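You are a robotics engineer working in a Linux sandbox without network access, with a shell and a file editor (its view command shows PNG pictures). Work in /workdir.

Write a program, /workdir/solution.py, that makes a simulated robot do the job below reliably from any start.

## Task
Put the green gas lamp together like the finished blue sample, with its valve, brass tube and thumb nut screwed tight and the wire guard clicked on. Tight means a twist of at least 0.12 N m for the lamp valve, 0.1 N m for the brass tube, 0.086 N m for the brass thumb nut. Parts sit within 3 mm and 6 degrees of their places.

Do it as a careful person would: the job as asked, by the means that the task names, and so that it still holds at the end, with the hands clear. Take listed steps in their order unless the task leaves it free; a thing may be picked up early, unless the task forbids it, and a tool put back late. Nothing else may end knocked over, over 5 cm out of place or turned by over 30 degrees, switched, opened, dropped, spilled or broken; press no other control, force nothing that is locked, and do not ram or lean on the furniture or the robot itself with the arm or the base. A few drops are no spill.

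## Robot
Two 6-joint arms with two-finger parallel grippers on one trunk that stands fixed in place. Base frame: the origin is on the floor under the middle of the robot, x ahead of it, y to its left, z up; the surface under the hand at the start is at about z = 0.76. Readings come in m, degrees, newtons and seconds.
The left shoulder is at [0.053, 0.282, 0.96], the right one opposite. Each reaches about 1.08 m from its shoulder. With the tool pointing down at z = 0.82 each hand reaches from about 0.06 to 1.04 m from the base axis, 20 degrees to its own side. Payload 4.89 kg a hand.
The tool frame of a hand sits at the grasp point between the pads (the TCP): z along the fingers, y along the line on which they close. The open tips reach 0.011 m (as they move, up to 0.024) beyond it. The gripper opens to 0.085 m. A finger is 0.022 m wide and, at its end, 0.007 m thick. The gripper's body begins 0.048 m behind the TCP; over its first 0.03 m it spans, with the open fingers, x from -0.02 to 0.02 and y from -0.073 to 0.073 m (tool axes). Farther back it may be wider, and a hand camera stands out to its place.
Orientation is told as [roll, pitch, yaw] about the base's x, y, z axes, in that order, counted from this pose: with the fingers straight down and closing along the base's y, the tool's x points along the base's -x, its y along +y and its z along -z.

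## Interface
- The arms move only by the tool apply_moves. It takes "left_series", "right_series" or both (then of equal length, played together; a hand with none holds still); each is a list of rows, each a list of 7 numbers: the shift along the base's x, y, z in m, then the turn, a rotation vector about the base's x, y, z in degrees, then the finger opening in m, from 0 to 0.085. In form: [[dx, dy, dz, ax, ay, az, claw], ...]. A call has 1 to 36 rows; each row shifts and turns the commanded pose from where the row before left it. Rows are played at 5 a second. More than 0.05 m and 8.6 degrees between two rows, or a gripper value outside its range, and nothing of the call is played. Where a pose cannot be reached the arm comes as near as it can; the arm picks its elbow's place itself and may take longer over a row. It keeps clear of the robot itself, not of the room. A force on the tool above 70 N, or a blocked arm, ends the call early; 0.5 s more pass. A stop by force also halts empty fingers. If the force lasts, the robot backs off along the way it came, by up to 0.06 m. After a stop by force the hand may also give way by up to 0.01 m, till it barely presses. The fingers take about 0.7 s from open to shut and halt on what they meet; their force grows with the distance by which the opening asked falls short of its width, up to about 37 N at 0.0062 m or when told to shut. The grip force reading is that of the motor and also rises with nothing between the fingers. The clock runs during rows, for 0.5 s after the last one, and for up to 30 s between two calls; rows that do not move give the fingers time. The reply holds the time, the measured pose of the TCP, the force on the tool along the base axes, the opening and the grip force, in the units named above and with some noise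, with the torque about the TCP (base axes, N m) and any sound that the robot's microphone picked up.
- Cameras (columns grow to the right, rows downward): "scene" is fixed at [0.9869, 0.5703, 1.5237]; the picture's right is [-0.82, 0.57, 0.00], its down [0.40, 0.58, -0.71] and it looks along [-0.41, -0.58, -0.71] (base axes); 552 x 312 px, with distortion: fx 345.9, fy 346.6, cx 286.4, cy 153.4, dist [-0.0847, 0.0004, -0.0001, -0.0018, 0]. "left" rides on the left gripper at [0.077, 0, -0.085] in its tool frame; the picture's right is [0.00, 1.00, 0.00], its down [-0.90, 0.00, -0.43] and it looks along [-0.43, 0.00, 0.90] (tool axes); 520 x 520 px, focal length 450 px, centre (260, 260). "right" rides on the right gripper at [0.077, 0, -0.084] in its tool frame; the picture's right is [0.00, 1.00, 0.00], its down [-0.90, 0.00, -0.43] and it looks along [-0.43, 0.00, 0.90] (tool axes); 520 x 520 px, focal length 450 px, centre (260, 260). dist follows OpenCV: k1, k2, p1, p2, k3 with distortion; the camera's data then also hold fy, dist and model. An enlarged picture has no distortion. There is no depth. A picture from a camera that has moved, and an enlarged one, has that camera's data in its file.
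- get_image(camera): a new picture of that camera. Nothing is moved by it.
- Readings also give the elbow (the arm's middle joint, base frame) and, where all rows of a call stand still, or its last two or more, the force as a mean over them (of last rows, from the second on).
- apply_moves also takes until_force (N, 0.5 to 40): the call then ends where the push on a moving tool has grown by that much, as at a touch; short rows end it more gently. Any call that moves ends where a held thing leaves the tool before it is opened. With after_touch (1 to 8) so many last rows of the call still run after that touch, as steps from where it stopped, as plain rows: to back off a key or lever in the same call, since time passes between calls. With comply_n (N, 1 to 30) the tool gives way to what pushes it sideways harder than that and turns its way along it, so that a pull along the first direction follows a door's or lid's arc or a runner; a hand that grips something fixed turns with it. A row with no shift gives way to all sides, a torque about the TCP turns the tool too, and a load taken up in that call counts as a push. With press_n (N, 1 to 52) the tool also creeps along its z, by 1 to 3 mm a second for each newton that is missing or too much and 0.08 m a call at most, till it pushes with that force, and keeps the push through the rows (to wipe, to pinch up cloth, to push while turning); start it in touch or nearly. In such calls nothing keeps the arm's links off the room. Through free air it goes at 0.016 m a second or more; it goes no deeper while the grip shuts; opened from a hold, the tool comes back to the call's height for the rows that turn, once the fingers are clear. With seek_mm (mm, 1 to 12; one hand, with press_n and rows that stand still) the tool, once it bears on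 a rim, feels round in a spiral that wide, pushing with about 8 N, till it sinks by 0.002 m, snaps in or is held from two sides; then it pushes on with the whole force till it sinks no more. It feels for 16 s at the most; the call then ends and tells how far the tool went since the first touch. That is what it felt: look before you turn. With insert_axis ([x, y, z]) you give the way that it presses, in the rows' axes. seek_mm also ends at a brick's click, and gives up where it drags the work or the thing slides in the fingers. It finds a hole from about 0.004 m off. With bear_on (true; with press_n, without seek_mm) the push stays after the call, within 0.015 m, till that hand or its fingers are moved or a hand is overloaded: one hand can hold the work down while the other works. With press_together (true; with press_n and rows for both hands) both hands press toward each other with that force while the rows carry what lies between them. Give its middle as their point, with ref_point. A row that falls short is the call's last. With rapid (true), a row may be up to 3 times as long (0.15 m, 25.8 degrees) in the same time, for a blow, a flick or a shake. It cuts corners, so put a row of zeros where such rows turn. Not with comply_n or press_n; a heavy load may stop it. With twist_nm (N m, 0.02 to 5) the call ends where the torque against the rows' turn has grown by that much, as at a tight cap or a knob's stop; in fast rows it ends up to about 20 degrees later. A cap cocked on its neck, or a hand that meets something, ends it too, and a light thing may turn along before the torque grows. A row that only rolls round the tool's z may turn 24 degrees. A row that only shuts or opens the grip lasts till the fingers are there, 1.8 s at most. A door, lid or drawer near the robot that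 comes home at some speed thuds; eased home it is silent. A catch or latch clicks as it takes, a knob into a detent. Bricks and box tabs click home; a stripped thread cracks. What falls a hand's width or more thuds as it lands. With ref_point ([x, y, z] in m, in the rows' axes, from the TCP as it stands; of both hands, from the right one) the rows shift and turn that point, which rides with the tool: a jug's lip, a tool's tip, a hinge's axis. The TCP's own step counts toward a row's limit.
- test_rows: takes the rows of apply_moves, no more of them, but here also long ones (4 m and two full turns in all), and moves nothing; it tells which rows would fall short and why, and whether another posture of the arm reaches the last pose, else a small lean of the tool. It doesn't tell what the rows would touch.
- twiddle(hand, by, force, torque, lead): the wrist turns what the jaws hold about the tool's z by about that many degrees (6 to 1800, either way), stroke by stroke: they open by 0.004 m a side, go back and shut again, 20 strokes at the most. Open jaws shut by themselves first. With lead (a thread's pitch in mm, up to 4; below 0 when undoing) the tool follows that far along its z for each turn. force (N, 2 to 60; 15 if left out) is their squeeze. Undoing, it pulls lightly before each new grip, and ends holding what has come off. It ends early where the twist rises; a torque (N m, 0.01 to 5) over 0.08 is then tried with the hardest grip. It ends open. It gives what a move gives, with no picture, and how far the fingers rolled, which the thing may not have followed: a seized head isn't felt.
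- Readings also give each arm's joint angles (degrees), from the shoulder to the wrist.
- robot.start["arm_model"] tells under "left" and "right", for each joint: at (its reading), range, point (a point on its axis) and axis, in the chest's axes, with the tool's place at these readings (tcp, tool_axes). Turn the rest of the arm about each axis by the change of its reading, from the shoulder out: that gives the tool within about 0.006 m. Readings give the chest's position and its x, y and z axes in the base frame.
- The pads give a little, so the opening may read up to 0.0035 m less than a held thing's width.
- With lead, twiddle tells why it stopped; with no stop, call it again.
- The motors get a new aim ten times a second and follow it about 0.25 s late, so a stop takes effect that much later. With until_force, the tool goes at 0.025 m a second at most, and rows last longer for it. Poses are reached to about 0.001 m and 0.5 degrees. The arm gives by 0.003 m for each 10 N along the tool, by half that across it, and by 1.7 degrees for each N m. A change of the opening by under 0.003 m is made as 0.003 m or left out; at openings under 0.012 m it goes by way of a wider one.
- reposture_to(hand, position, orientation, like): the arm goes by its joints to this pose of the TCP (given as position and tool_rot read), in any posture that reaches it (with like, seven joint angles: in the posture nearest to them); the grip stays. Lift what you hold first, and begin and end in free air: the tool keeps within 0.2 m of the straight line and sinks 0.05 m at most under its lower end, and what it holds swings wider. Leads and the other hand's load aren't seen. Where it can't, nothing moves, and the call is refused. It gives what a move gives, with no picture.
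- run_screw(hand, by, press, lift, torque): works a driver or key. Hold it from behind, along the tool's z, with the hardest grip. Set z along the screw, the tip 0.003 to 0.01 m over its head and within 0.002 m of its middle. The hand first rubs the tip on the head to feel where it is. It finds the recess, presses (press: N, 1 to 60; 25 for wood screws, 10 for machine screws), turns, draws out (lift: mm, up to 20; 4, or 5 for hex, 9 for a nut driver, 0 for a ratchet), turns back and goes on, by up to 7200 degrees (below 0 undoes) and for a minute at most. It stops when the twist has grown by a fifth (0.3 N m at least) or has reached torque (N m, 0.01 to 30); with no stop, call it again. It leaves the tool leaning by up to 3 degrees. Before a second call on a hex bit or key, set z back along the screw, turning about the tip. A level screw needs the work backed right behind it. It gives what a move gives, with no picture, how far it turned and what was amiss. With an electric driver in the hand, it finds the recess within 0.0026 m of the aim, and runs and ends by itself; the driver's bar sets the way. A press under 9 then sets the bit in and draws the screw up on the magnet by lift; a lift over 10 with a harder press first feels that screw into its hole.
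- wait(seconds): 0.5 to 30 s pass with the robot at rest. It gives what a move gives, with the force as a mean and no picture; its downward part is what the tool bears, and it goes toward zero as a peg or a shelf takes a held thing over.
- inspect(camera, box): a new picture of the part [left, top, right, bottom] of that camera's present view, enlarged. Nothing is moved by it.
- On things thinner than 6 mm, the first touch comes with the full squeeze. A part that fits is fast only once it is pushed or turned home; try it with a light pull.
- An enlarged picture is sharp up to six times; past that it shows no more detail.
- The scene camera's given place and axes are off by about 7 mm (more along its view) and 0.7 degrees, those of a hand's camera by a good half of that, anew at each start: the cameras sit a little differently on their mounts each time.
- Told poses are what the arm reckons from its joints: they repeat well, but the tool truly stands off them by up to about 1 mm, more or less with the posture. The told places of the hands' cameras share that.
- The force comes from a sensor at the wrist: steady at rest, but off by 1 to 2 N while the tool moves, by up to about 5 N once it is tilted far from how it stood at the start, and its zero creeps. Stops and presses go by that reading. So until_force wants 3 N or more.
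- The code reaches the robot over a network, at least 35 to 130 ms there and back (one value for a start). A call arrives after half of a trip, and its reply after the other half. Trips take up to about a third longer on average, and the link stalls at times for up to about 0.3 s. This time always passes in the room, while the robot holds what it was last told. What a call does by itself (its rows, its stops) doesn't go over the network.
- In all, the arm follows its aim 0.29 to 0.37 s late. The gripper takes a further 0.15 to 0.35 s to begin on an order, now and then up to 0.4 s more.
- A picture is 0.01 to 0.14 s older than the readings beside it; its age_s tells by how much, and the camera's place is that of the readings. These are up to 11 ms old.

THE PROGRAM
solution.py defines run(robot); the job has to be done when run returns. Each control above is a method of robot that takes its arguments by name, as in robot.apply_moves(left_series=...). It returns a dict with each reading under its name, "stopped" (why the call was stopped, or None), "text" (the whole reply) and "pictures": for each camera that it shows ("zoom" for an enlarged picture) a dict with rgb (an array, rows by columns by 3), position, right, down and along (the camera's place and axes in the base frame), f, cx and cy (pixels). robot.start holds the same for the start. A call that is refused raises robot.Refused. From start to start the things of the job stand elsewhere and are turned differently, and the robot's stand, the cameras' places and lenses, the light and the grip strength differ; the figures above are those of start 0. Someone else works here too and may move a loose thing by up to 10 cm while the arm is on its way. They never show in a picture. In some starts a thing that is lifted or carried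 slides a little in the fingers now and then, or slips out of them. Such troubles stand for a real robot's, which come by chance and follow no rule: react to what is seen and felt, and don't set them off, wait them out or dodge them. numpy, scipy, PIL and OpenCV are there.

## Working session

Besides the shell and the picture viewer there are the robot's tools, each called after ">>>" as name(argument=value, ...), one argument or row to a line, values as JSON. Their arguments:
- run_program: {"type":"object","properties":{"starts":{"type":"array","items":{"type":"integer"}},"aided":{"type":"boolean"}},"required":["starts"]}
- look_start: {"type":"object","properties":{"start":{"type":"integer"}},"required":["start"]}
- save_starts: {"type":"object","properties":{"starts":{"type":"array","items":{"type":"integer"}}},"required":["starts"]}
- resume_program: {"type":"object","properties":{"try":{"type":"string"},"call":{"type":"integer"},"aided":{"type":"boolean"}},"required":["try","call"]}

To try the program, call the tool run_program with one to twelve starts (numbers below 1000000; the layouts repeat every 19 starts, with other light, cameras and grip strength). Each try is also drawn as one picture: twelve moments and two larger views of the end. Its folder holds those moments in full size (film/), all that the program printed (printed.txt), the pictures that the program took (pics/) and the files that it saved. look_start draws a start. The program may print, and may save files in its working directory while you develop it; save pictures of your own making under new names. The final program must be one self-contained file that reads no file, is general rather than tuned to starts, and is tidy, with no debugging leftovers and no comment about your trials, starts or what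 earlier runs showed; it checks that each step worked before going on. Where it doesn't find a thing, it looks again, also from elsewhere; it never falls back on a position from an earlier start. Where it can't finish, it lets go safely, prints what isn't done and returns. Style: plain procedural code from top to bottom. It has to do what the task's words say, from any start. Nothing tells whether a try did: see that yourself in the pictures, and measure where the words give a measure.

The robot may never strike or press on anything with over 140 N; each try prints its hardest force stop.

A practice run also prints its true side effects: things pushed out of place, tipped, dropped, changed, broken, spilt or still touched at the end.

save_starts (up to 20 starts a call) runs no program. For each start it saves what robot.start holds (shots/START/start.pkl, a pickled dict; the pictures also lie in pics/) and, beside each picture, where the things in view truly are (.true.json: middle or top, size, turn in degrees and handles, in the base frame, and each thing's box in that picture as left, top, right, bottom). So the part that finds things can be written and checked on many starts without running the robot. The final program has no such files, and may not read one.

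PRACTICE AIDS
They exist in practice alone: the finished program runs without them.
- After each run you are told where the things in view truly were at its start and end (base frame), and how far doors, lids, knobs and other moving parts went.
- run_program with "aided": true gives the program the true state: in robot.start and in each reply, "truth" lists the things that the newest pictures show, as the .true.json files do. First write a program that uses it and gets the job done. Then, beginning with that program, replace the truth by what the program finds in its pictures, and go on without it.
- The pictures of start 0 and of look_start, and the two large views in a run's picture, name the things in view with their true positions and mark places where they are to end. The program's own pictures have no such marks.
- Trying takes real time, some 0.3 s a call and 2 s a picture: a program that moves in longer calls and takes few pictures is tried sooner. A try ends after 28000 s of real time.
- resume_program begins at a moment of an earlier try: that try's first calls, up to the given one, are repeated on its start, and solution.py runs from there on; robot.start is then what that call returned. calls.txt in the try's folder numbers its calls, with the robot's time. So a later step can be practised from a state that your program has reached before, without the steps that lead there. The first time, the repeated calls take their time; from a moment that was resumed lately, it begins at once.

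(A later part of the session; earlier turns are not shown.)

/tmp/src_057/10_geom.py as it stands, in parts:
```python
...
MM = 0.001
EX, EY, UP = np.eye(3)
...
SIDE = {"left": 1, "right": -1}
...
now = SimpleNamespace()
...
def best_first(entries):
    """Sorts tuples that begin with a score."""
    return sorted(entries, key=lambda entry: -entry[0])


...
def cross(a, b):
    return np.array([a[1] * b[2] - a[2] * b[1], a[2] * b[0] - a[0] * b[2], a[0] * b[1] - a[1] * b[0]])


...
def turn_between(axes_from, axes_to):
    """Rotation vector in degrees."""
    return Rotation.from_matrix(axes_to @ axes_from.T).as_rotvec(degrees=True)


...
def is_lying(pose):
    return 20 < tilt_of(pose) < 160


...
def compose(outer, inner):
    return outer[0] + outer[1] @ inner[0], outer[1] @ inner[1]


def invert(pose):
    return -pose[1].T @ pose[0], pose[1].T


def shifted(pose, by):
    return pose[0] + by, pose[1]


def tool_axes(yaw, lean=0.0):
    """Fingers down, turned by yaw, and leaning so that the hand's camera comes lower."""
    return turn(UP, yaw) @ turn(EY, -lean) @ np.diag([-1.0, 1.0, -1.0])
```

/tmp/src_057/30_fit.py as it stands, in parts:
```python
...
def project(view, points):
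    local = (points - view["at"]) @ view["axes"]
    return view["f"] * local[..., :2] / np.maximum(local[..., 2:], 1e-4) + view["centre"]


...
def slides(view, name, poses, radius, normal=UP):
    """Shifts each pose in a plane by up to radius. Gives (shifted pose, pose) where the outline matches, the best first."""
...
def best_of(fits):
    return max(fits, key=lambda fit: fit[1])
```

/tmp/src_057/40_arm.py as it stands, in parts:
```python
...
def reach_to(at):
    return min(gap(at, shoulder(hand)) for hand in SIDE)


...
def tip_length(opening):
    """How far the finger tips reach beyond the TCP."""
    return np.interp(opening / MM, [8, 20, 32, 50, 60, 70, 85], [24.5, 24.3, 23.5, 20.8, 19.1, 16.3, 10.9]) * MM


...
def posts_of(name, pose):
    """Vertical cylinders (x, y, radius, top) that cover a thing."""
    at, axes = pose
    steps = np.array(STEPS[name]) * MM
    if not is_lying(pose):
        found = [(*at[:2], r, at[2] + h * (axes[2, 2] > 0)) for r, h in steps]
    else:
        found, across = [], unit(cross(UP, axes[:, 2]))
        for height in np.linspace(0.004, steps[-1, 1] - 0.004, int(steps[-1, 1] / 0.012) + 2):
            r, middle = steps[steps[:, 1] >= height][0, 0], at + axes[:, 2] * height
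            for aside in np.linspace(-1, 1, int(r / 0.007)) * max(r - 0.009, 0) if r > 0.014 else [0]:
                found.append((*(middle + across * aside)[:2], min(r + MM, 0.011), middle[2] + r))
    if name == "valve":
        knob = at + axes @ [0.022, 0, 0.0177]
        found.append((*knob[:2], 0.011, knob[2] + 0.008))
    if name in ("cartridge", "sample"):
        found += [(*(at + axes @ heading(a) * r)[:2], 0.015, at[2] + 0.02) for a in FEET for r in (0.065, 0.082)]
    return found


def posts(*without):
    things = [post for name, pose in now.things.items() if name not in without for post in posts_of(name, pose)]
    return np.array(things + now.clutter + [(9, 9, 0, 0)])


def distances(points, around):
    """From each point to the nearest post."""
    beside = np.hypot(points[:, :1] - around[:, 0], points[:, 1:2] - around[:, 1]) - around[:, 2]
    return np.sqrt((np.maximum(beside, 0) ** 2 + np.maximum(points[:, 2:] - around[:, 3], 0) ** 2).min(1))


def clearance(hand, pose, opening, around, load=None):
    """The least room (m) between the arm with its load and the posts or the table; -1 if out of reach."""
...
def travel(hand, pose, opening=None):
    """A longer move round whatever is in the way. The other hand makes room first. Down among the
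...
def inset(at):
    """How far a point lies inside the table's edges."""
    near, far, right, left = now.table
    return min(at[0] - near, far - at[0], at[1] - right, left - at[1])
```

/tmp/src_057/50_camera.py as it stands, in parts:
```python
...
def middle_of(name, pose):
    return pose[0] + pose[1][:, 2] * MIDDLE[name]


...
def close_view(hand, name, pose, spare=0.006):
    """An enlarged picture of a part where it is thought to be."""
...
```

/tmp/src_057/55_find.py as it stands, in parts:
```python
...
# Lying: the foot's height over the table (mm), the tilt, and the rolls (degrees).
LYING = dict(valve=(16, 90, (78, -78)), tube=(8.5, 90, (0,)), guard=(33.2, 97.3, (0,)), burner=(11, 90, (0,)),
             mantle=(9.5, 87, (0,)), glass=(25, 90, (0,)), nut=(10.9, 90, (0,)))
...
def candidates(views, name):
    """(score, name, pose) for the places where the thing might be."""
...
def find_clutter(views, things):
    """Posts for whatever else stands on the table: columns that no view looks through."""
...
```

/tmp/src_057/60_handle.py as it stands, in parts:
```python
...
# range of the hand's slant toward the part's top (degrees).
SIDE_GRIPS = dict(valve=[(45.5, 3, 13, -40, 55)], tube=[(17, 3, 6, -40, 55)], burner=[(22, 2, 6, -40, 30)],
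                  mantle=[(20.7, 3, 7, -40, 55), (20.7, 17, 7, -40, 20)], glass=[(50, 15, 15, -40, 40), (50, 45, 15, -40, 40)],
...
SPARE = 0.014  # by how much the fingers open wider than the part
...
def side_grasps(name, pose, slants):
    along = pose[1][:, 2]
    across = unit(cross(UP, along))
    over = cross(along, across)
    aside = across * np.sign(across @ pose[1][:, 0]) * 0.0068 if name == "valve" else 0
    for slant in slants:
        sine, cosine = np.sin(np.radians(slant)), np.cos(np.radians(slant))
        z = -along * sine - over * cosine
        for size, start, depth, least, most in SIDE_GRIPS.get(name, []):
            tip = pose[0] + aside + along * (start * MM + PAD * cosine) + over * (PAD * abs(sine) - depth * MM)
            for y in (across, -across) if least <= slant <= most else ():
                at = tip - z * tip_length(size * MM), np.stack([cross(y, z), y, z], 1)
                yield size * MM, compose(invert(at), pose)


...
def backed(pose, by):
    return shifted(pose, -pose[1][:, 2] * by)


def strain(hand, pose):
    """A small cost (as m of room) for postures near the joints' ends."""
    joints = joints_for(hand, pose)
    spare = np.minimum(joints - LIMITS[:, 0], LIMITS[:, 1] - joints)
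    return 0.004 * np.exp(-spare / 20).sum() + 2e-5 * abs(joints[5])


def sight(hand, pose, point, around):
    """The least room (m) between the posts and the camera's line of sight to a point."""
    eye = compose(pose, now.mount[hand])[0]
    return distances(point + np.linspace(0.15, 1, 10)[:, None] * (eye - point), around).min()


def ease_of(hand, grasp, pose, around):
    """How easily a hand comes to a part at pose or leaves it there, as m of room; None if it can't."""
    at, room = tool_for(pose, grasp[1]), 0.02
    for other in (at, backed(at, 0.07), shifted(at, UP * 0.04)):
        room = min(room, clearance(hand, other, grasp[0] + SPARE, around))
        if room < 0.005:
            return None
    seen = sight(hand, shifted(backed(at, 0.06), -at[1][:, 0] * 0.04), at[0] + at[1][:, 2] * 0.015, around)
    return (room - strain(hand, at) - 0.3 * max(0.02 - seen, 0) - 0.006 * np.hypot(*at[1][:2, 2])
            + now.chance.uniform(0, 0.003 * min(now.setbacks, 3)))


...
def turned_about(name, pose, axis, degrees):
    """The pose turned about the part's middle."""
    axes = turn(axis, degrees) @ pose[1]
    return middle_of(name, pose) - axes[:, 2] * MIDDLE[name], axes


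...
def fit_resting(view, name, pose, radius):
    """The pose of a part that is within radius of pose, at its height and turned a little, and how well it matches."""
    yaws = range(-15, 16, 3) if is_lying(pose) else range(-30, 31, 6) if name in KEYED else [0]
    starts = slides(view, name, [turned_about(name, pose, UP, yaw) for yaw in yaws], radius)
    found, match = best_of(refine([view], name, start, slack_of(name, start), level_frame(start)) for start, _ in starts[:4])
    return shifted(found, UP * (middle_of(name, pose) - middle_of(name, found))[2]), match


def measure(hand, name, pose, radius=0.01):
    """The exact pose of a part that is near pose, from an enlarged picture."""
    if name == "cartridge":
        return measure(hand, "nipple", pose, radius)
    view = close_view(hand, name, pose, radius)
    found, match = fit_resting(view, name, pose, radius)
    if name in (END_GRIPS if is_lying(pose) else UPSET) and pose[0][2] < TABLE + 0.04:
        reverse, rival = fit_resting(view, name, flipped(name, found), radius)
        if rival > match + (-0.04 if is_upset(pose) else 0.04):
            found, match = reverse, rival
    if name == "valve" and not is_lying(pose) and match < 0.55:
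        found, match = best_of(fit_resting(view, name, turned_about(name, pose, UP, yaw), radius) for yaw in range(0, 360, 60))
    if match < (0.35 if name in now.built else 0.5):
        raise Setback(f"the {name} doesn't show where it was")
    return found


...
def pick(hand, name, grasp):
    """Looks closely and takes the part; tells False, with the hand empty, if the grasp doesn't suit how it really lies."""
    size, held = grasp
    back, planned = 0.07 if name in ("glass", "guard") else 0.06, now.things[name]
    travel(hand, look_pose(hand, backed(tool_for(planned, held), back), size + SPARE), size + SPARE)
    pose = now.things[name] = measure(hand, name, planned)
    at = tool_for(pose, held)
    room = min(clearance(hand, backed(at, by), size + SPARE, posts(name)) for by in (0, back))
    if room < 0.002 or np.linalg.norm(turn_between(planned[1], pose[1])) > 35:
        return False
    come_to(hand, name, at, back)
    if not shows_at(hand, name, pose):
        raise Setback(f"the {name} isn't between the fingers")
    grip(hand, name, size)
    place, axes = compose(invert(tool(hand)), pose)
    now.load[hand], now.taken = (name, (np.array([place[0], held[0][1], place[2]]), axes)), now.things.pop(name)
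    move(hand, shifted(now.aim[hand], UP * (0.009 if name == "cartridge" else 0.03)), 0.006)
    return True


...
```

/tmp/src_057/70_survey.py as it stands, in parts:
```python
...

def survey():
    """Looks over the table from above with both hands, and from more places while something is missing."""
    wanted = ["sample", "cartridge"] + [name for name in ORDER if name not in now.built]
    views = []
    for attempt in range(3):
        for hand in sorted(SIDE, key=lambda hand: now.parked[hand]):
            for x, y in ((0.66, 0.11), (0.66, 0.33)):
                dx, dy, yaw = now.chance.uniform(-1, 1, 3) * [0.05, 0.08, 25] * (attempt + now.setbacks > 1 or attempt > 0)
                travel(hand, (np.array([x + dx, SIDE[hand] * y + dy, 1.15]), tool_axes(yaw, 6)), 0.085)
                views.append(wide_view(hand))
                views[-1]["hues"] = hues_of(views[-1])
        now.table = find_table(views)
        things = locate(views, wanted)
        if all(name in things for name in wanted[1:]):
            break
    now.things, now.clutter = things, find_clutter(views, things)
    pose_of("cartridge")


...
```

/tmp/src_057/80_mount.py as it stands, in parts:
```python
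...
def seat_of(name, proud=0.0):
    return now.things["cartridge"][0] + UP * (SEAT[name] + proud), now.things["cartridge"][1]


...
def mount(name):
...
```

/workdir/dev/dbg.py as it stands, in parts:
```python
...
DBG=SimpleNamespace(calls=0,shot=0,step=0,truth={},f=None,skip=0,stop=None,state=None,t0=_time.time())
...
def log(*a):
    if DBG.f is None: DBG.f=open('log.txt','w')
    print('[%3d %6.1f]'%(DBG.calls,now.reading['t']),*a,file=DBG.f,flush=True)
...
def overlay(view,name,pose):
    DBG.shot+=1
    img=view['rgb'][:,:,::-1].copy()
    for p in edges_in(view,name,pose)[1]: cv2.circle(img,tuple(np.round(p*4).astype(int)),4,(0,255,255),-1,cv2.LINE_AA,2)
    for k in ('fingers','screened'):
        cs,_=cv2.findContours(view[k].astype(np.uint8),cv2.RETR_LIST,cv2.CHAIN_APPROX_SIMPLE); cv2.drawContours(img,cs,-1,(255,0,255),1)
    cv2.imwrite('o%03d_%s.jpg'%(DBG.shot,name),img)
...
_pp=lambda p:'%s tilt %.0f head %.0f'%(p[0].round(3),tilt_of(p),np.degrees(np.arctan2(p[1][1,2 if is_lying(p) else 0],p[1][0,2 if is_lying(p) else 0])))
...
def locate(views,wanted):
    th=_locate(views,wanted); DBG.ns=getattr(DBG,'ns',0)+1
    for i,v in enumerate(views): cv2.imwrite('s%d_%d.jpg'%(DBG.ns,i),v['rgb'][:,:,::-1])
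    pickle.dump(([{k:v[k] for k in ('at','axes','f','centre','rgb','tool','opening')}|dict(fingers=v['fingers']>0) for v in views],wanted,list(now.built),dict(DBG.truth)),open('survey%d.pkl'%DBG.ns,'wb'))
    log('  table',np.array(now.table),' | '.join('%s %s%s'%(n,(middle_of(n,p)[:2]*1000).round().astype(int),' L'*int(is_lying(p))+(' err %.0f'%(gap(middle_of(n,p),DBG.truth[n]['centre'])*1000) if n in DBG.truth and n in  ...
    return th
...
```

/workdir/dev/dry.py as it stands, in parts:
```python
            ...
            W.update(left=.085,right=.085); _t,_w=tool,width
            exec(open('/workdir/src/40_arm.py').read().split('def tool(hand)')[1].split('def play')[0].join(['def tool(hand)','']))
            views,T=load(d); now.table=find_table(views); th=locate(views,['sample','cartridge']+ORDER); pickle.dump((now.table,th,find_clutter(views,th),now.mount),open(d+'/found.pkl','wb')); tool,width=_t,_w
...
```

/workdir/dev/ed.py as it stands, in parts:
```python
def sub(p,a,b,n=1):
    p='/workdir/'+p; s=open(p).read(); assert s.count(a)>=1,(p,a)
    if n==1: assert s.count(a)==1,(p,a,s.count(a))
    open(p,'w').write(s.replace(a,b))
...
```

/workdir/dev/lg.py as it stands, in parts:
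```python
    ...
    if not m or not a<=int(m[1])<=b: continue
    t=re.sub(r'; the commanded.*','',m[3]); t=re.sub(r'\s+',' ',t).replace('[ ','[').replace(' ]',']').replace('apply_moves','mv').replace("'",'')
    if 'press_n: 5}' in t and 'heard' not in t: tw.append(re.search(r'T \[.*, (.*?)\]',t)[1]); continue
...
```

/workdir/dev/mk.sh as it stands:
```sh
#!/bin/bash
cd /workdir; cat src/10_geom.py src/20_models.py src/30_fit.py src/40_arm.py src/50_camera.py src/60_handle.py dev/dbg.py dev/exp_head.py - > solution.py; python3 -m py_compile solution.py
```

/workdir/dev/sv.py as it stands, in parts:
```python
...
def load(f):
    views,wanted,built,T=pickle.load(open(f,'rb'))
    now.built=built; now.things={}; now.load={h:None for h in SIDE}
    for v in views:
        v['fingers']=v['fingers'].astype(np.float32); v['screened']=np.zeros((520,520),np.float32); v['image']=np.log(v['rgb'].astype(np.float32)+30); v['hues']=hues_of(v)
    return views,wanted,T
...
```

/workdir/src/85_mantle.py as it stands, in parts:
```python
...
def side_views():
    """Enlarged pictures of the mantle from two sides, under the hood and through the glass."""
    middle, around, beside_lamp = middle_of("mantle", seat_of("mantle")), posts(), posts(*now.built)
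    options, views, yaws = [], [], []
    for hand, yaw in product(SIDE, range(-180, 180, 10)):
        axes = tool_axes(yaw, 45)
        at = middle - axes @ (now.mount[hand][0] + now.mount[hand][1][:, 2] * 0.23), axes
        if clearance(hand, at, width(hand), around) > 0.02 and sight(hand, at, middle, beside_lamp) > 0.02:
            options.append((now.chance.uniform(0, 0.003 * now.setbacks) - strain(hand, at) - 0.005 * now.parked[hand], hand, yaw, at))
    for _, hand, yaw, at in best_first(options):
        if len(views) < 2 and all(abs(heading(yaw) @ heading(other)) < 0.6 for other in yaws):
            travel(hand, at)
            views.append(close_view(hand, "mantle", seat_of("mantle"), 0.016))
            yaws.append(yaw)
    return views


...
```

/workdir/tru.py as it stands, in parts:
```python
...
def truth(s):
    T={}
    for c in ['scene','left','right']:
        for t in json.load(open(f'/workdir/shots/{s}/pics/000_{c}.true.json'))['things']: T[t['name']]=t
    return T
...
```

```bash
cd /workdir && PYTHONPATH=dev python3 - <<'E'
from ed import *
p='src/60_handle.py'
sub(p,'''def strain(hand, pose):''','''def way_in(pose):
    """Poses on the last stretch of the tool's way to pose, its two ends first."""
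    return [backed(pose, by) for by in (0, 0.07, 0.056, 0.042, 0.028, 0.014)]


def strain(hand, pose):''')
sub(p,"    for other in (at, backed(at, 0.07), shifted(at, UP * 0.04)):","    for other in way_in(at) + [shifted(at, UP * 0.04)]:")
sub(p,"    room = min(clearance(hand, backed(at, by), size + SPARE, posts(name)) for by in (0, back))","    room = min(clearance(hand, other, size + SPARE, posts(name)) for other in way_in(at))")
E
python3 dev/sv.py runs/057_start107/survey5.pkl show=valve | cut -c1-400; python3 dev/sv.py runs/057_start108/survey5.pkl show=glass | cut -c1-400
python3 - <<'E'
import cv2,pickle,glob,numpy as np,sys
sys.path.insert(0,'/workdir/dev'); sys.argv=['x']
from sv import *
tiles=[]
for f,n in (('runs/057_start107/survey5.pkl','valve'),('runs/057_start108/survey5.pkl','glass')):
    views,w,T=load('/workdir/'+f); c=np.array(T[n]['centre']); row=[]
    for v in views:
        p=project(v,c)
        if (p>0).all() and (p<520).all():
            im=np.pad(v['rgb'],((70,70),(70,70),(0,0))); x,y=p.astype(int); row.append(cv2.resize(im[y:y+140,x:x+140,::-1],(280,280),interpolation=cv2.INTER_CUBIC))
    row=(row+[np.zeros((280,280,3),np.uint8)]*4)[:4]; tiles.append(np.hstack(row))
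cv2.imwrite('/workdir/pics/m.png',np.vstack(tiles))
E
```

```text
    valve 0.51 [ 0.664 -0.42   0.78 ] tilt 0 head 58
    valve 0.60 [ 0.661 -0.418  0.776] tilt 90 head 145
    valve 0.55 [ 0.661 -0.42   0.78 ] tilt 0 head 22
    valve 0.62 [ 0.661 -0.417  0.776] tilt 90 head 137
    valve 0.39 [0.671 0.238 0.78 ] tilt 0 head 154
    valve 0.42 [0.672 0.247 0.776] tilt 90 head 82
    valve 0.38 [0.644 0.25  0.78 ] tilt 0 head -118
    valve 0.40 [0.645 0.249 0.776] tilt 90 head 99
    valve 0.37 [0.669 0.268 0.78 ] tilt 0 head 51
    valve 0.40 [0.67  0.242 0.776] tilt 90 head -100
    valve 0.39 [0.674 0.24  0.78 ] tilt 0 head 123
    valve 0.39 [0.673 0.238 0.776] tilt 90 head -137
    valve 0.35 [0.813 0.295 0.776] tilt 90 head 158
    valve 0.38 [0.644 0.249 0.78 ] tilt 0 head -144
    valve 0.41 [0.642 0.249 0.776] tilt 90 head -98
    valve 0.32 [0.779 0.222 0.78 ] tilt 0 head 83
    valve 0.32 [0.779 0.222 0.776] tilt 90 head -41
    valve 0.51 [ 0.664 -0.42   0.78 ] tilt 0 head 58
    valve 0.60 [ 0.661 -0.418  0.776] tilt 90 head 145
    valve 0.55 [ 0.661 -0.42   0.78 ] tilt 0 head 22
    valve 0.62 [ 0.661 -0.417  0.776] tilt 90 head 137
    valve 0.37 [ 1.041 -0.168  0.78 ] tilt 0 head 172
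    valve 0.43 [ 1.045 -0.166  0.776] tilt 90 head 21
   true {'name': 'lamp valve', 'centre': [0.66, -0.416, 0.782], 'size': [0.032, 0.045, 0.043], 'yaw': 57.0, 'tilt': 90, 'foot_top_z': [0.757, 0.807]}
057_start107/survey5.pkl 47s samp 0.86/0.52 | cart 0.00/0.58 | valve MISSING | hold 0.91/0.91 TILT | tube 0.81/0.69 | burn 0.85/0.70 | mant 0.90/0.77 | glas 0.79/0.61 | guar 0.87/0.51 | hood 0.95/0.79 | nut 0.86/0.75
    glass 0.55 [0.939 0.17  0.81 ] tilt 0 head -142
    glass 0.46 [0.961 0.187 0.785] tilt 90 head 38
    glass 0.34 [ 1.023 -0.432  0.81 ] tilt 0 head 85
    glass 0.33 [ 1.056 -0.435  0.785] tilt 90 head 161
    glass 0.49 [ 0.98  -0.134  0.81 ] tilt 0 head -162
    glass 0.48 [ 1.008 -0.123  0.785] tilt 91 head 20
    glass 0.40 [0.67 0.31 0.81] tilt 0 head 105
    glass 0.39 [0.681 0.327 0.785] tilt 90 head 160
    glass 0.32 [1.049 0.096 0.81 ] tilt 0 head 87
    glass 0.49 [1.081 0.032 0.785] tilt 90 head 1
    glass 0.47 [0.921 0.179 0.81 ] tilt 0 head 92
    glass 0.39 [0.94  0.162 0.785] tilt 90 head 121
    glass 0.37 [0.983 0.22  0.81 ] tilt 0 head 75
    glass 0.47 [0.933 0.167 0.785] tilt 90 head 20
    glass 0.45 [0.647 0.268 0.81 ] tilt 0 head -105
    glass 0.34 [0.664 0.286 0.785] tilt 90 head 78
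    glass 0.56 [ 1.041 -0.114  0.81 ] tilt 0 head 136
    glass 0.45 [ 1.079 -0.096  0.785] tilt 89 head 20
    glass 0.55 [0.939 0.17  0.81 ] tilt 0 head -142
    glass 0.46 [0.961 0.187 0.785] tilt 90 head 38
    glass 0.34 [ 1.023 -0.432  0.81 ] tilt 0 head 85
    glass 0.33 [ 1.056 -0.435  0.785] tilt 90 head 161
    glass 0.49 [ 0.98  -0.134  0.81 ] tilt 0 head -162
    glass 0.48 [ 1.008 -0.123  0.785] tilt 91 head 20
    glass 0.32 [1.049 0.096 0.81 ] tilt 0 head 87
    glass 0.49 [1.081 0.032 0.785] tilt 90 head 1
    glass 0.47 [0.921 0.179 0.81 ] tilt 0 head 92
    glass 0.39 [0.94  0.162 0.785] tilt 90 head 121
    glass 0.37 [0.983 0.22  0.81 ] tilt 0 head 75
    glass 0.47 [0.933 0.167 0.785] tilt 90 head 20
    glass 0.56 [ 1.041 -0.114  0.81 ] tilt 0 head 136
    glass 0.45 [ 1.079 -0.096  0.785] tilt 89 head 20
    glass 0.46 [ 1.03  -0.168  0.81 ] tilt 0 head -109
    glass 0.47 [ 1.054 -0.177  0.785] tilt 90 head 141
    glass 0.36 [ 0.602 -0.227  0.81 ] tilt 0 head -1
    glass 0.45 [ 0.612 -0.234  0.785] tilt 90 head 42
   true {'name': 'lamp glass', 'centre': [0.943, 0.172, 0.799], 'size': [0.05, 0.05, 0.078], 'yaw': -75.0, 'tilt': 0, 'foot_top_z': [0.76, 0.838]}
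057_start108/survey5.pkl 42s samp 0.86/0.58 | cart 0.00/0.62 | glass MISSING | guar 0.91/0.52 | hood 0.96/0.77 | nut 0.82/0.79
```

View /workdir/pics/m.png

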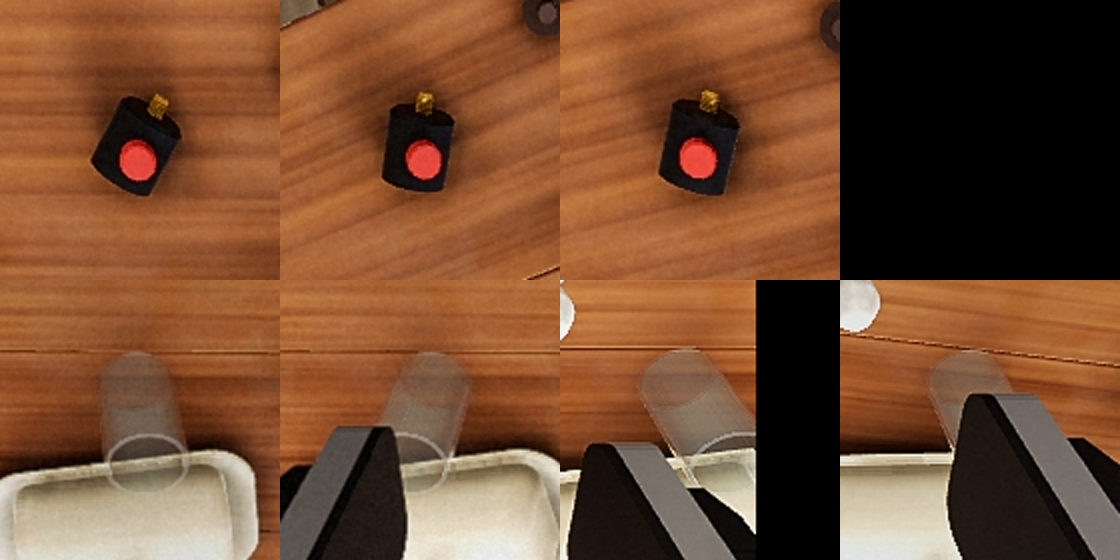

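```bash
cd /workdir && grep -c EXP runs/057_start*/log.txt | tr '\n' ' ' | sed 's/runs.057_start//g; s/.log.txt//g'; echo; for s in 101 104; do grep -A16 "EXP" runs/057_start$s/log.txt | sed -E 's/ T \[[^]]*\]//; s/the commanded.*//' | cut -c1-190; echo; done; sed -n '/^def slides/,/^def best_of/p' src/30_fit.py
```

```text
101:1 102:0 103:1 104:1 105:1 106:1 107:0 108:0 109:1 110:0 111:1 112:0 
[525 1365.9] EXP unclick late
[529 1375.7]   lean_of_mantle None cpu 9 [0.58 0.5 ] 10 20 0 22 12 0 0 12 9 10 9 0 9 0 18 21 8 20 0 12 19 17 11 9 11 13 34 19 26 15 24 0 21 25 0 10 true [0.748, -0.011, 0.946] 0
[531 1390.7]    o102 measure nut  [ 0.7477 -0.0098  1.002 ] d [ 0.1 -0.2  0.3] [0. 0. 0.] m 0.86 0.26 0.25 cpu 0.3 true [0.748, -0.01, 1.008] tilt 0
[533 1395.7]     feel False left [ 0.29  0.17 -0.19]
[535 1397.2]      apply_moves r {'press_n': 12} [0.7477, -0.0099, 1.0291] yaw -39.6 F [-1.1, -0.4, 11.3] w 0.0215 
[536 1399.4]      apply_moves r {'press_n': 22} [0.7478, -0.0098, 1.029] yaw -39.5 F [-2.3, -1.1, 22.6] w 0.0215 
[537 1401.6]      apply_moves r {'press_n': 32} [0.748, -0.0098, 1.0251] yaw -39.5 F [-3.4, -1.8, 31.9] w 0.0215 
[538 1403.9]      apply_moves r {'press_n': 42} [0.7481, -0.0098, 1.0244] yaw -39.5 F [-3.7, -2.4, 40.9] w 0.0215 
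[539 1406.1]      apply_moves r {'press_n': 52} [0.7481, -0.0098, 1.0235] yaw -39.5 F [-6.7, -4.0, 52.2] w 0.0215 
[540 1408.4]      apply_moves r {'press_n': 1} [0.7482, -0.0099, 1.0237] yaw -39.5 F [0.3, 0.4, 2.4] w 0.0215 
[541 1410.7]      apply_moves r {'until_force': 3} [0.7483, -0.0105, 1.0252] yaw -39.8 F [-1.0, -0.9, 1.0] w 0.0215 stopped in row 14 (right hand): TOUCH; 
[541 1414.2]     feel True left [ 0.59 -0.73 -4.5 ]
[542 1414.2]      apply_moves r {'press_n': 1} [0.7476, -0.0104, 1.0249] yaw -39.8 F [-0.9, -1.7, 0.3] w 0.0215 
[545 1418.9]    o103 shows_at nut False [ 0.7451 -0.0114  1.0008] d [-2.5 -1.4 -0.9] [-2.  1.  0.] m 0.10 0.31 0.29 0.29 cpu 0.4 true [0.744, -0.013, 1.008] tilt 0
[545 1418.9] PRINT Setback: the nut doesn't show in its place on the lamp.
[545 1418.9]   empty_hands 
[557 1441.6]   table [ 0.635  1.155 -0.67   0.345] sample [ 896 -339] | cartridge [744 -12] | valve [744 -12] err 7 | holder [744 -12] err 1 | tube [744 -12] err 1 | burner [744 -12] err 1 |

[531 1405.6] EXP unclick late
[535 1416.2]   lean_of_mantle None cpu 10 [0.54 0.59] 9 6 0 16 0 8 10 9 19 11 12 12 12 13 23 13 0 23 19 12 19 16 10 9 0 7 27 24 8 0 16 8 0 18 9 10 true [0.761, 0.0, 0.946] 0
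[537 1431.7]    o108 measure nut  [ 0.7602 -0.0011  1.0019] d [-0.1 -0.3  0.2] [ 0.  0. -0.] m 0.80 0.29 0.25 cpu 0.3 true [0.76, -0.001, 1.008] tilt 0
[539 1436.9]     feel False left [ 0.24 -0.37 -0.89]
[541 1438.2]      apply_moves r {'press_n': 12} [0.7605, -0.0017, 1.028] yaw -49.7 F [0.6, 0.7, 13.0] w 0.0215 
[542 1440.8]      apply_moves r {'press_n': 22} [0.7608, -0.0015, 1.0279] yaw -49.6 F [-1.0, -0.4, 23.2] w 0.0215 
[543 1443.0]      apply_moves r {'press_n': 32} [0.7607, -0.0013, 1.024] yaw -49.6 F [-0.4, -0.8, 32.0] w 0.0215 
[544 1445.4]      apply_moves r {'press_n': 42} [0.7605, -0.0013, 1.0231] yaw -49.6 F [-1.8, -1.2, 40.7] w 0.0215 
[545 1447.7]      apply_moves r {'press_n': 52} [0.7606, -0.0013, 1.0221] yaw -49.6 F [-4.2, -3.3, 51.4] w 0.0218 
[546 1450.0]      apply_moves r {'press_n': 1} [0.7609, -0.0013, 1.0224] yaw -49.7 F [1.4, 1.0, 0.6] w 0.0218 
[547 1452.3]      apply_moves r {'until_force': 3} [0.7611, -0.0019, 1.0235] yaw -49.6 F [-1.2, 0.2, -0.2] w 0.0218 stopped in row 13 (right hand): TOUCH; 
[547 1455.4]     feel True left [ 0.94 -0.77 -4.9 ]
[548 1455.4]      apply_moves r {'press_n': 1} [0.7599, -0.0016, 1.0232] yaw -49.6 F [-2.2, -1.0, 1.1] w 0.0218 
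[551 1460.3]    o109 shows_at nut False [ 0.7575 -0.0029  1.0022] d [-2.6 -1.8  0.5] [0. 1. 0.] m 0.18 0.93 0.92 0.29 cpu 0.4 true [0.758, -0.003, 1.008] tilt 0
[551 1460.3] PRINT Setback: the nut doesn't show in its place on the lamp.
[551 1460.3]   empty_hands 
[563 1483.7]   table [ 0.59   1.155 -0.655  0.445] sample [ 845 -241] | cartridge [758  -3] | valve [758  -3] err 7 | holder [758  -3] err 0 | tube [758  -3] err 0 | burner [758  -3] err 0 |

def slides(view, name, poses, radius, normal=UP):
    """Shifts each pose in a plane by up to radius. Gives (shifted pose, pose) where the outline matches, the best first."""
    found = []
    for pose in poses:
        middle = middle_of(name, pose)
        for score, shift in best_shifts(view, name, pose, radius):
            found.append((score, shifted(pose, ray_to_plane(view, project(view, middle) + shift, middle, normal) - middle), pose))
    return [entry[1:] for entry in best_first(found)]


def best_of(fits):
```

```bash
cd /workdir && PYTHONPATH=dev python3 - <<'E'
from ed import *
p='src/55_find.py'
sub(p,"valve=(16, 90, (78, -78))","valve=(16, 90, (78, 130, 180, -130, -78))")
p='src/60_handle.py'
sub(p,"SIDE_GRIPS = dict(valve=[(45.5, 3, 13, -40, 55)],","SIDE_GRIPS = dict(valve=[(32, 3, 13, -40, 55)],")
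sub(p,'''    aside = across * np.sign(across @ pose[1][:, 0]) * 0.0068 if name == "valve" else 0
''','''    knob = max(abs(across @ pose[1][:, 0]) * 28.5 + abs(over @ pose[1][:, 0]) * 7.5 - 16, 0) if name == "valve" else 0
    aside = across * np.sign(across @ pose[1][:, 0]) * knob / 2 * MM
''')
sub(p,'''                at = tip - z * tip_length(size * MM), np.stack([cross(y, z), y, z], 1)
                yield size * MM, compose(invert(at), pose)''','''                at = tip - z * tip_length((size + knob) * MM), np.stack([cross(y, z), y, z], 1)
                yield (size + knob) * MM, compose(invert(at), pose)''')
sub(p,'''    if name == "valve" and not is_lying(pose) and match < 0.55:
        found, match = best_of(fit_resting(view, name, turned_about(name, pose, UP, yaw), radius) for yaw in range(0, 360, 60))
''','''    if name == "valve":
        spun = slides(view, name, [turned_about(name, found, found[1][:, 2], spin) for spin in range(0, 360, 8)], 0.003)
        found, match = best_of([(found, match + 0.02)] + [fit_resting(view, name, start, 0.003) for start, _ in spun[:2]])
''')
sub(p,"    if room < 0.002 or np.linalg.norm(turn_between(planned[1], pose[1])) > 35:","    if room < 0.002 or np.linalg.norm(turn_between(planned[1], pose[1])) > 35 or abs(at[1][2, 1]) > 0.12:")
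sub(p,'''def ease_of(hand, grasp, pose, around):''','''def viewpoints(point, lean, distance, screens):
    """(hand, yaw, pose) from where a hand's camera has the point in the middle of its picture, the easiest first."""
    around, options = posts(), []
    for hand, yaw in product(SIDE, range(-180, 180, 10)):
        axes = tool_axes(yaw, lean)
        at = point - axes @ (now.mount[hand][0] + now.mount[hand][1][:, 2] * distance), axes
        if clearance(hand, at, 0.085, around) > 0.02 and sight(hand, at, point, screens) > 0.02:
            options.append((now.chance.uniform(0, 0.003 * now.setbacks) - strain(hand, at) - 0.005 * now.parked[hand], hand, yaw, at))
    return [option[1:] for option in best_first(options)]


def ease_of(hand, grasp, pose, around):''')
p='src/85_mantle.py'
s=open(p).read(); a=s.index('    middle, around, beside_lamp'); b=s.index('        if len(views) < 2')
open(p,'w').write(s[:a]+'''    views, yaws = [], []
    for hand, yaw, at in viewpoints(middle_of("mantle", seat_of("mantle")), 45, 0.23, posts(*now.built)):
'''+s[b:])
p='src/70_survey.py'
sub(p,'''def survey():''','''def look_closer(views, name):
    """Takes enlarged pictures of the likeliest places for a part that the wide ones leave in doubt."""
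    known = posts()[:len(posts()) - len(now.clutter) - 1]
    for score, _, pose in best_first(candidates(views, name))[:6]:
        middle = middle_of(name, pose)
        if score < 0.4 or inset(middle) < 0 or reach_to(middle) > 1.0 or distances(middle[None], known)[0] == 0:
            continue
        for hand, _, at in viewpoints(middle, 10, 0.3, known)[:1]:
            travel(hand, at, 0.085)
            found, match = fit_closely(close_view(hand, name, pose, 0.012), name, pose, 0.012)
            if match > 0.6:
                now.things[name] = found
                now.clutter = find_clutter(views, now.things)
                return


def survey():''')
sub(p,'''        things = locate(views, wanted)
        if all(name in things for name in wanted[1:]):
            break
    now.things, now.clutter = things, find_clutter(views, things)
''','''        now.things = locate(views, wanted)
        now.clutter = find_clutter(views, now.things)
        for name in wanted[2:]:
            if name not in now.things and "cartridge" in now.things:
                look_closer(views, name)
        if all(name in now.things for name in wanted[1:]):
            break
''')
p='src/60_handle.py'
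sub(p,'''def measure(hand, name, pose, radius=0.01):
    """The exact pose of a part that is near pose, from an enlarged picture."""
    if name == "cartridge":
        return measure(hand, "nipple", pose, radius)
    view = close_view(hand, name, pose, radius)
    found, match''','''def fit_closely(view, name, pose, radius):
    """Like fit_resting, but the part may also be the other way round, and the valve's knob anywhere."""
    found, match''')
sub(p,'''    if match < (0.35 if name in now.built else 0.5):''','''    return found, match


def measure(hand, name, pose, radius=0.01):
    """The exact pose of a part that is near pose, from an enlarged picture."""
    if name == "cartridge":
        return measure(hand, "nipple", pose, radius)
    found, match = fit_closely(close_view(hand, name, pose, radius), name, pose, radius)
    if match < (0.35 if name in now.built else 0.5):''')
p='src/40_arm.py'
sub(p,'''def posts(*without):
    things = [post for name, pose in now.things.items() if name not in without for post in posts_of(name, pose)]
    return np.array(things + now.clutter + [(9, 9, 0, 0)])''','''def posts(*without):
    things = [post for name, pose in now.things.items() if name not in without for post in posts_of(name, pose)]
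    return np.array(things + ([] if "clutter" in without else now.clutter) + [(9, 9, 0, 0)])''')
sub('src/70_survey.py','known = posts()[:len(posts()) - len(now.clutter) - 1]','known = posts("clutter")')
E
cat >> dev/dbg.py <<'E'
_fc=fit_closely
def fit_closely(v,n,p,r):
    q=_fc(v,n,p,r)
    if r==0.012: overlay(v,n,q[0]); log('   o%03d look_closer'%DBG.shot,n,_pp(p),'->',_pp(q[0]),'m %.2f'%q[1],'true',(DBG.truth.get(n) or {}).get('centre'))
    return q
E
python3 dev/build.py plain; python3 dev/sv.py runs/057_start107/survey3.pkl runs/057_start107/survey5.pkl show=valve | grep -vE "valve 0\.[345]" | cut -c1-300; ls runs/057_start107/state1*.pkl runs/057_start108/state1[0-9][0-9][0-9].pkl | sed 's/.*start//' | tr '\n' ' '; cat dev/cover.py | head -40
```

```text
1951 lines
unused {'BLUE'}
    valve 0.73 [ 0.662 -0.416  0.776] tilt 90 head 156
   true {'name': 'lamp valve', 'centre': [0.66, -0.416, 0.782], 'size': [0.032, 0.045, 0.043], 'yaw': 57.0, 'tilt': 90, 'foot_top_z': [0.757, 0.807]}
057_start107/survey3.pkl 39s samp 0.83/0.55 | cart 0.00/0.58 | valv 0.73/0.49 HEAD-171 | hold 0.88/0.86 | tube 0.80/0.69 | burn 0.82/0.68 | mant 0.90/0.80 | glas 0.77/0.59 | guar 0.88/0.51 | hood 0.93/0.77 | nut 0.84/0.74
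    valve 0.77 [ 0.662 -0.416  0.776] tilt 90 head 156
    valve 0.77 [ 0.66  -0.417  0.776] tilt 90 head 137
   true {'name': 'lamp valve', 'centre': [0.66, -0.416, 0.782], 'size': [0.032, 0.045, 0.043], 'yaw': 57.0, 'tilt': 90, 'foot_top_z': [0.757, 0.807]}
057_start107/survey5.pkl 48s samp 0.86/0.52 | cart 0.00/0.58 | valv 0.77/0.55 HEAD-171 | hold 0.91/0.91 TILT | tube 0.81/0.69 | burn 0.85/0.70 | mant 0.90/0.77 | glas 0.79/0.61 | guar 0.87/0.51 | hood 0.95/0.79 | nut 0.86/0.75
107/state10.pkl 107/state11.pkl 107/state1148.pkl 107/state1181.pkl 107/state12.pkl 107/state1213.pkl 107/state1245.pkl 107/state1277.pkl 107/state13.pkl 107/state1309.pkl 107/state1311.pkl 107/state14.pkl 107/state15.pkl 108/state1296.pkl 108/state1326.pkl 108/state1354.pkl 108/state1382.pkl 108/state1410.pkl 108/state1438.pkl 108/state1440.pkl """cover.py RUN K name [n] [lying|standing|inv] [lamp|sample|any] : random rests; can the planner get the part standing & handy?"""
exec(open('/workdir/dev/lib.py').read())
import time
a_=sys.argv[1:]+[None]*3; run,k,name=a_[0],int(a_[1]),a_[2]; n=int(a_[3] or 40); mode=a_[4] or 'lying'; where=a_[5] or 'lamp'
rng=np.random.default_rng(1); load(run,k); base=dict(now.things); lamp=base['sample' if where=='sample' else 'cartridge'][0]; ok=0; t0=time.time(); bad=[]; moves=[]; npush=0
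ways_=[w for w in rests(name) if (is_lying(w) if mode=='lying' else tilt_of(w)>160 if mode=='inv' else tilt_of(w)<20)]
done=0; L=[]
def pick(h,p,g): now.cur=p; return True
def set_down(h,t):
    p=now.cur; L.append('m' if p==name else 'n')
    now.things[p]=(middle_of(p,t)*[1,1,0]+UP*TABLE,np.eye(3)) if 20<tilt_of(t)<80 else t
def push(h,p,s,e):
    L.append('P'); by=(e[0]-s[0]); now.things[p]=shifted(now.things[p],by-unit(by)*.01)
while done<n:
    now.things=dict(base); w=ways_[rng.integers(len(ways_))]; a=rng.uniform(0,360); r=rng.uniform(.065,.3 if where=='any' else .14)
    R=turn(UP,rng.uniform(0,360)); pose=(R@w[0]+(lamp+heading(a)*r)*[1,1,0],R@w[1])
    if room_beside(posts_of(name,pose),posts(name))<0.0 or inset(middle_of(name,pose))<0.015: continue
    done+=1; now.things[name]=pose; L.clear()
    try: fetch(name); ok+=1; moves.append(''.join(L) or '-')
    except Setback as e: bad.append((round(r*1000),round(a),round(np.degrees(np.arctan2(pose[1][1,2],pose[1][0,2]))-a)%360,round(1000*min(gap(middle_of(name,pose),shoulder(h)) for h in SIDE)),''.join(L)))
import collections
print(run,name,mode,where,ok,'/',n,dict(collections.Counter(moves)),'%.1fs each'%((time.time()-t0)/n)); print(' (r,angle,rel heading,reach,did)',sorted(bad))
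```

```bash
cd /workdir && ls && wc -l src/*
```

```text
__pycache__
dev
exp
pics
runs
shots
solution.py
src
start0
tru.py
   81 src/10_geom.py
   69 src/20_models.py
  169 src/30_fit.py
  306 src/40_arm.py
   63 src/50_camera.py
  214 src/55_find.py
  322 src/60_handle.py
  122 src/70_survey.py
  226 src/75_plan.py
  227 src/80_mount.py
   50 src/85_mantle.py
  101 src/90_run.py
 1950 total
```

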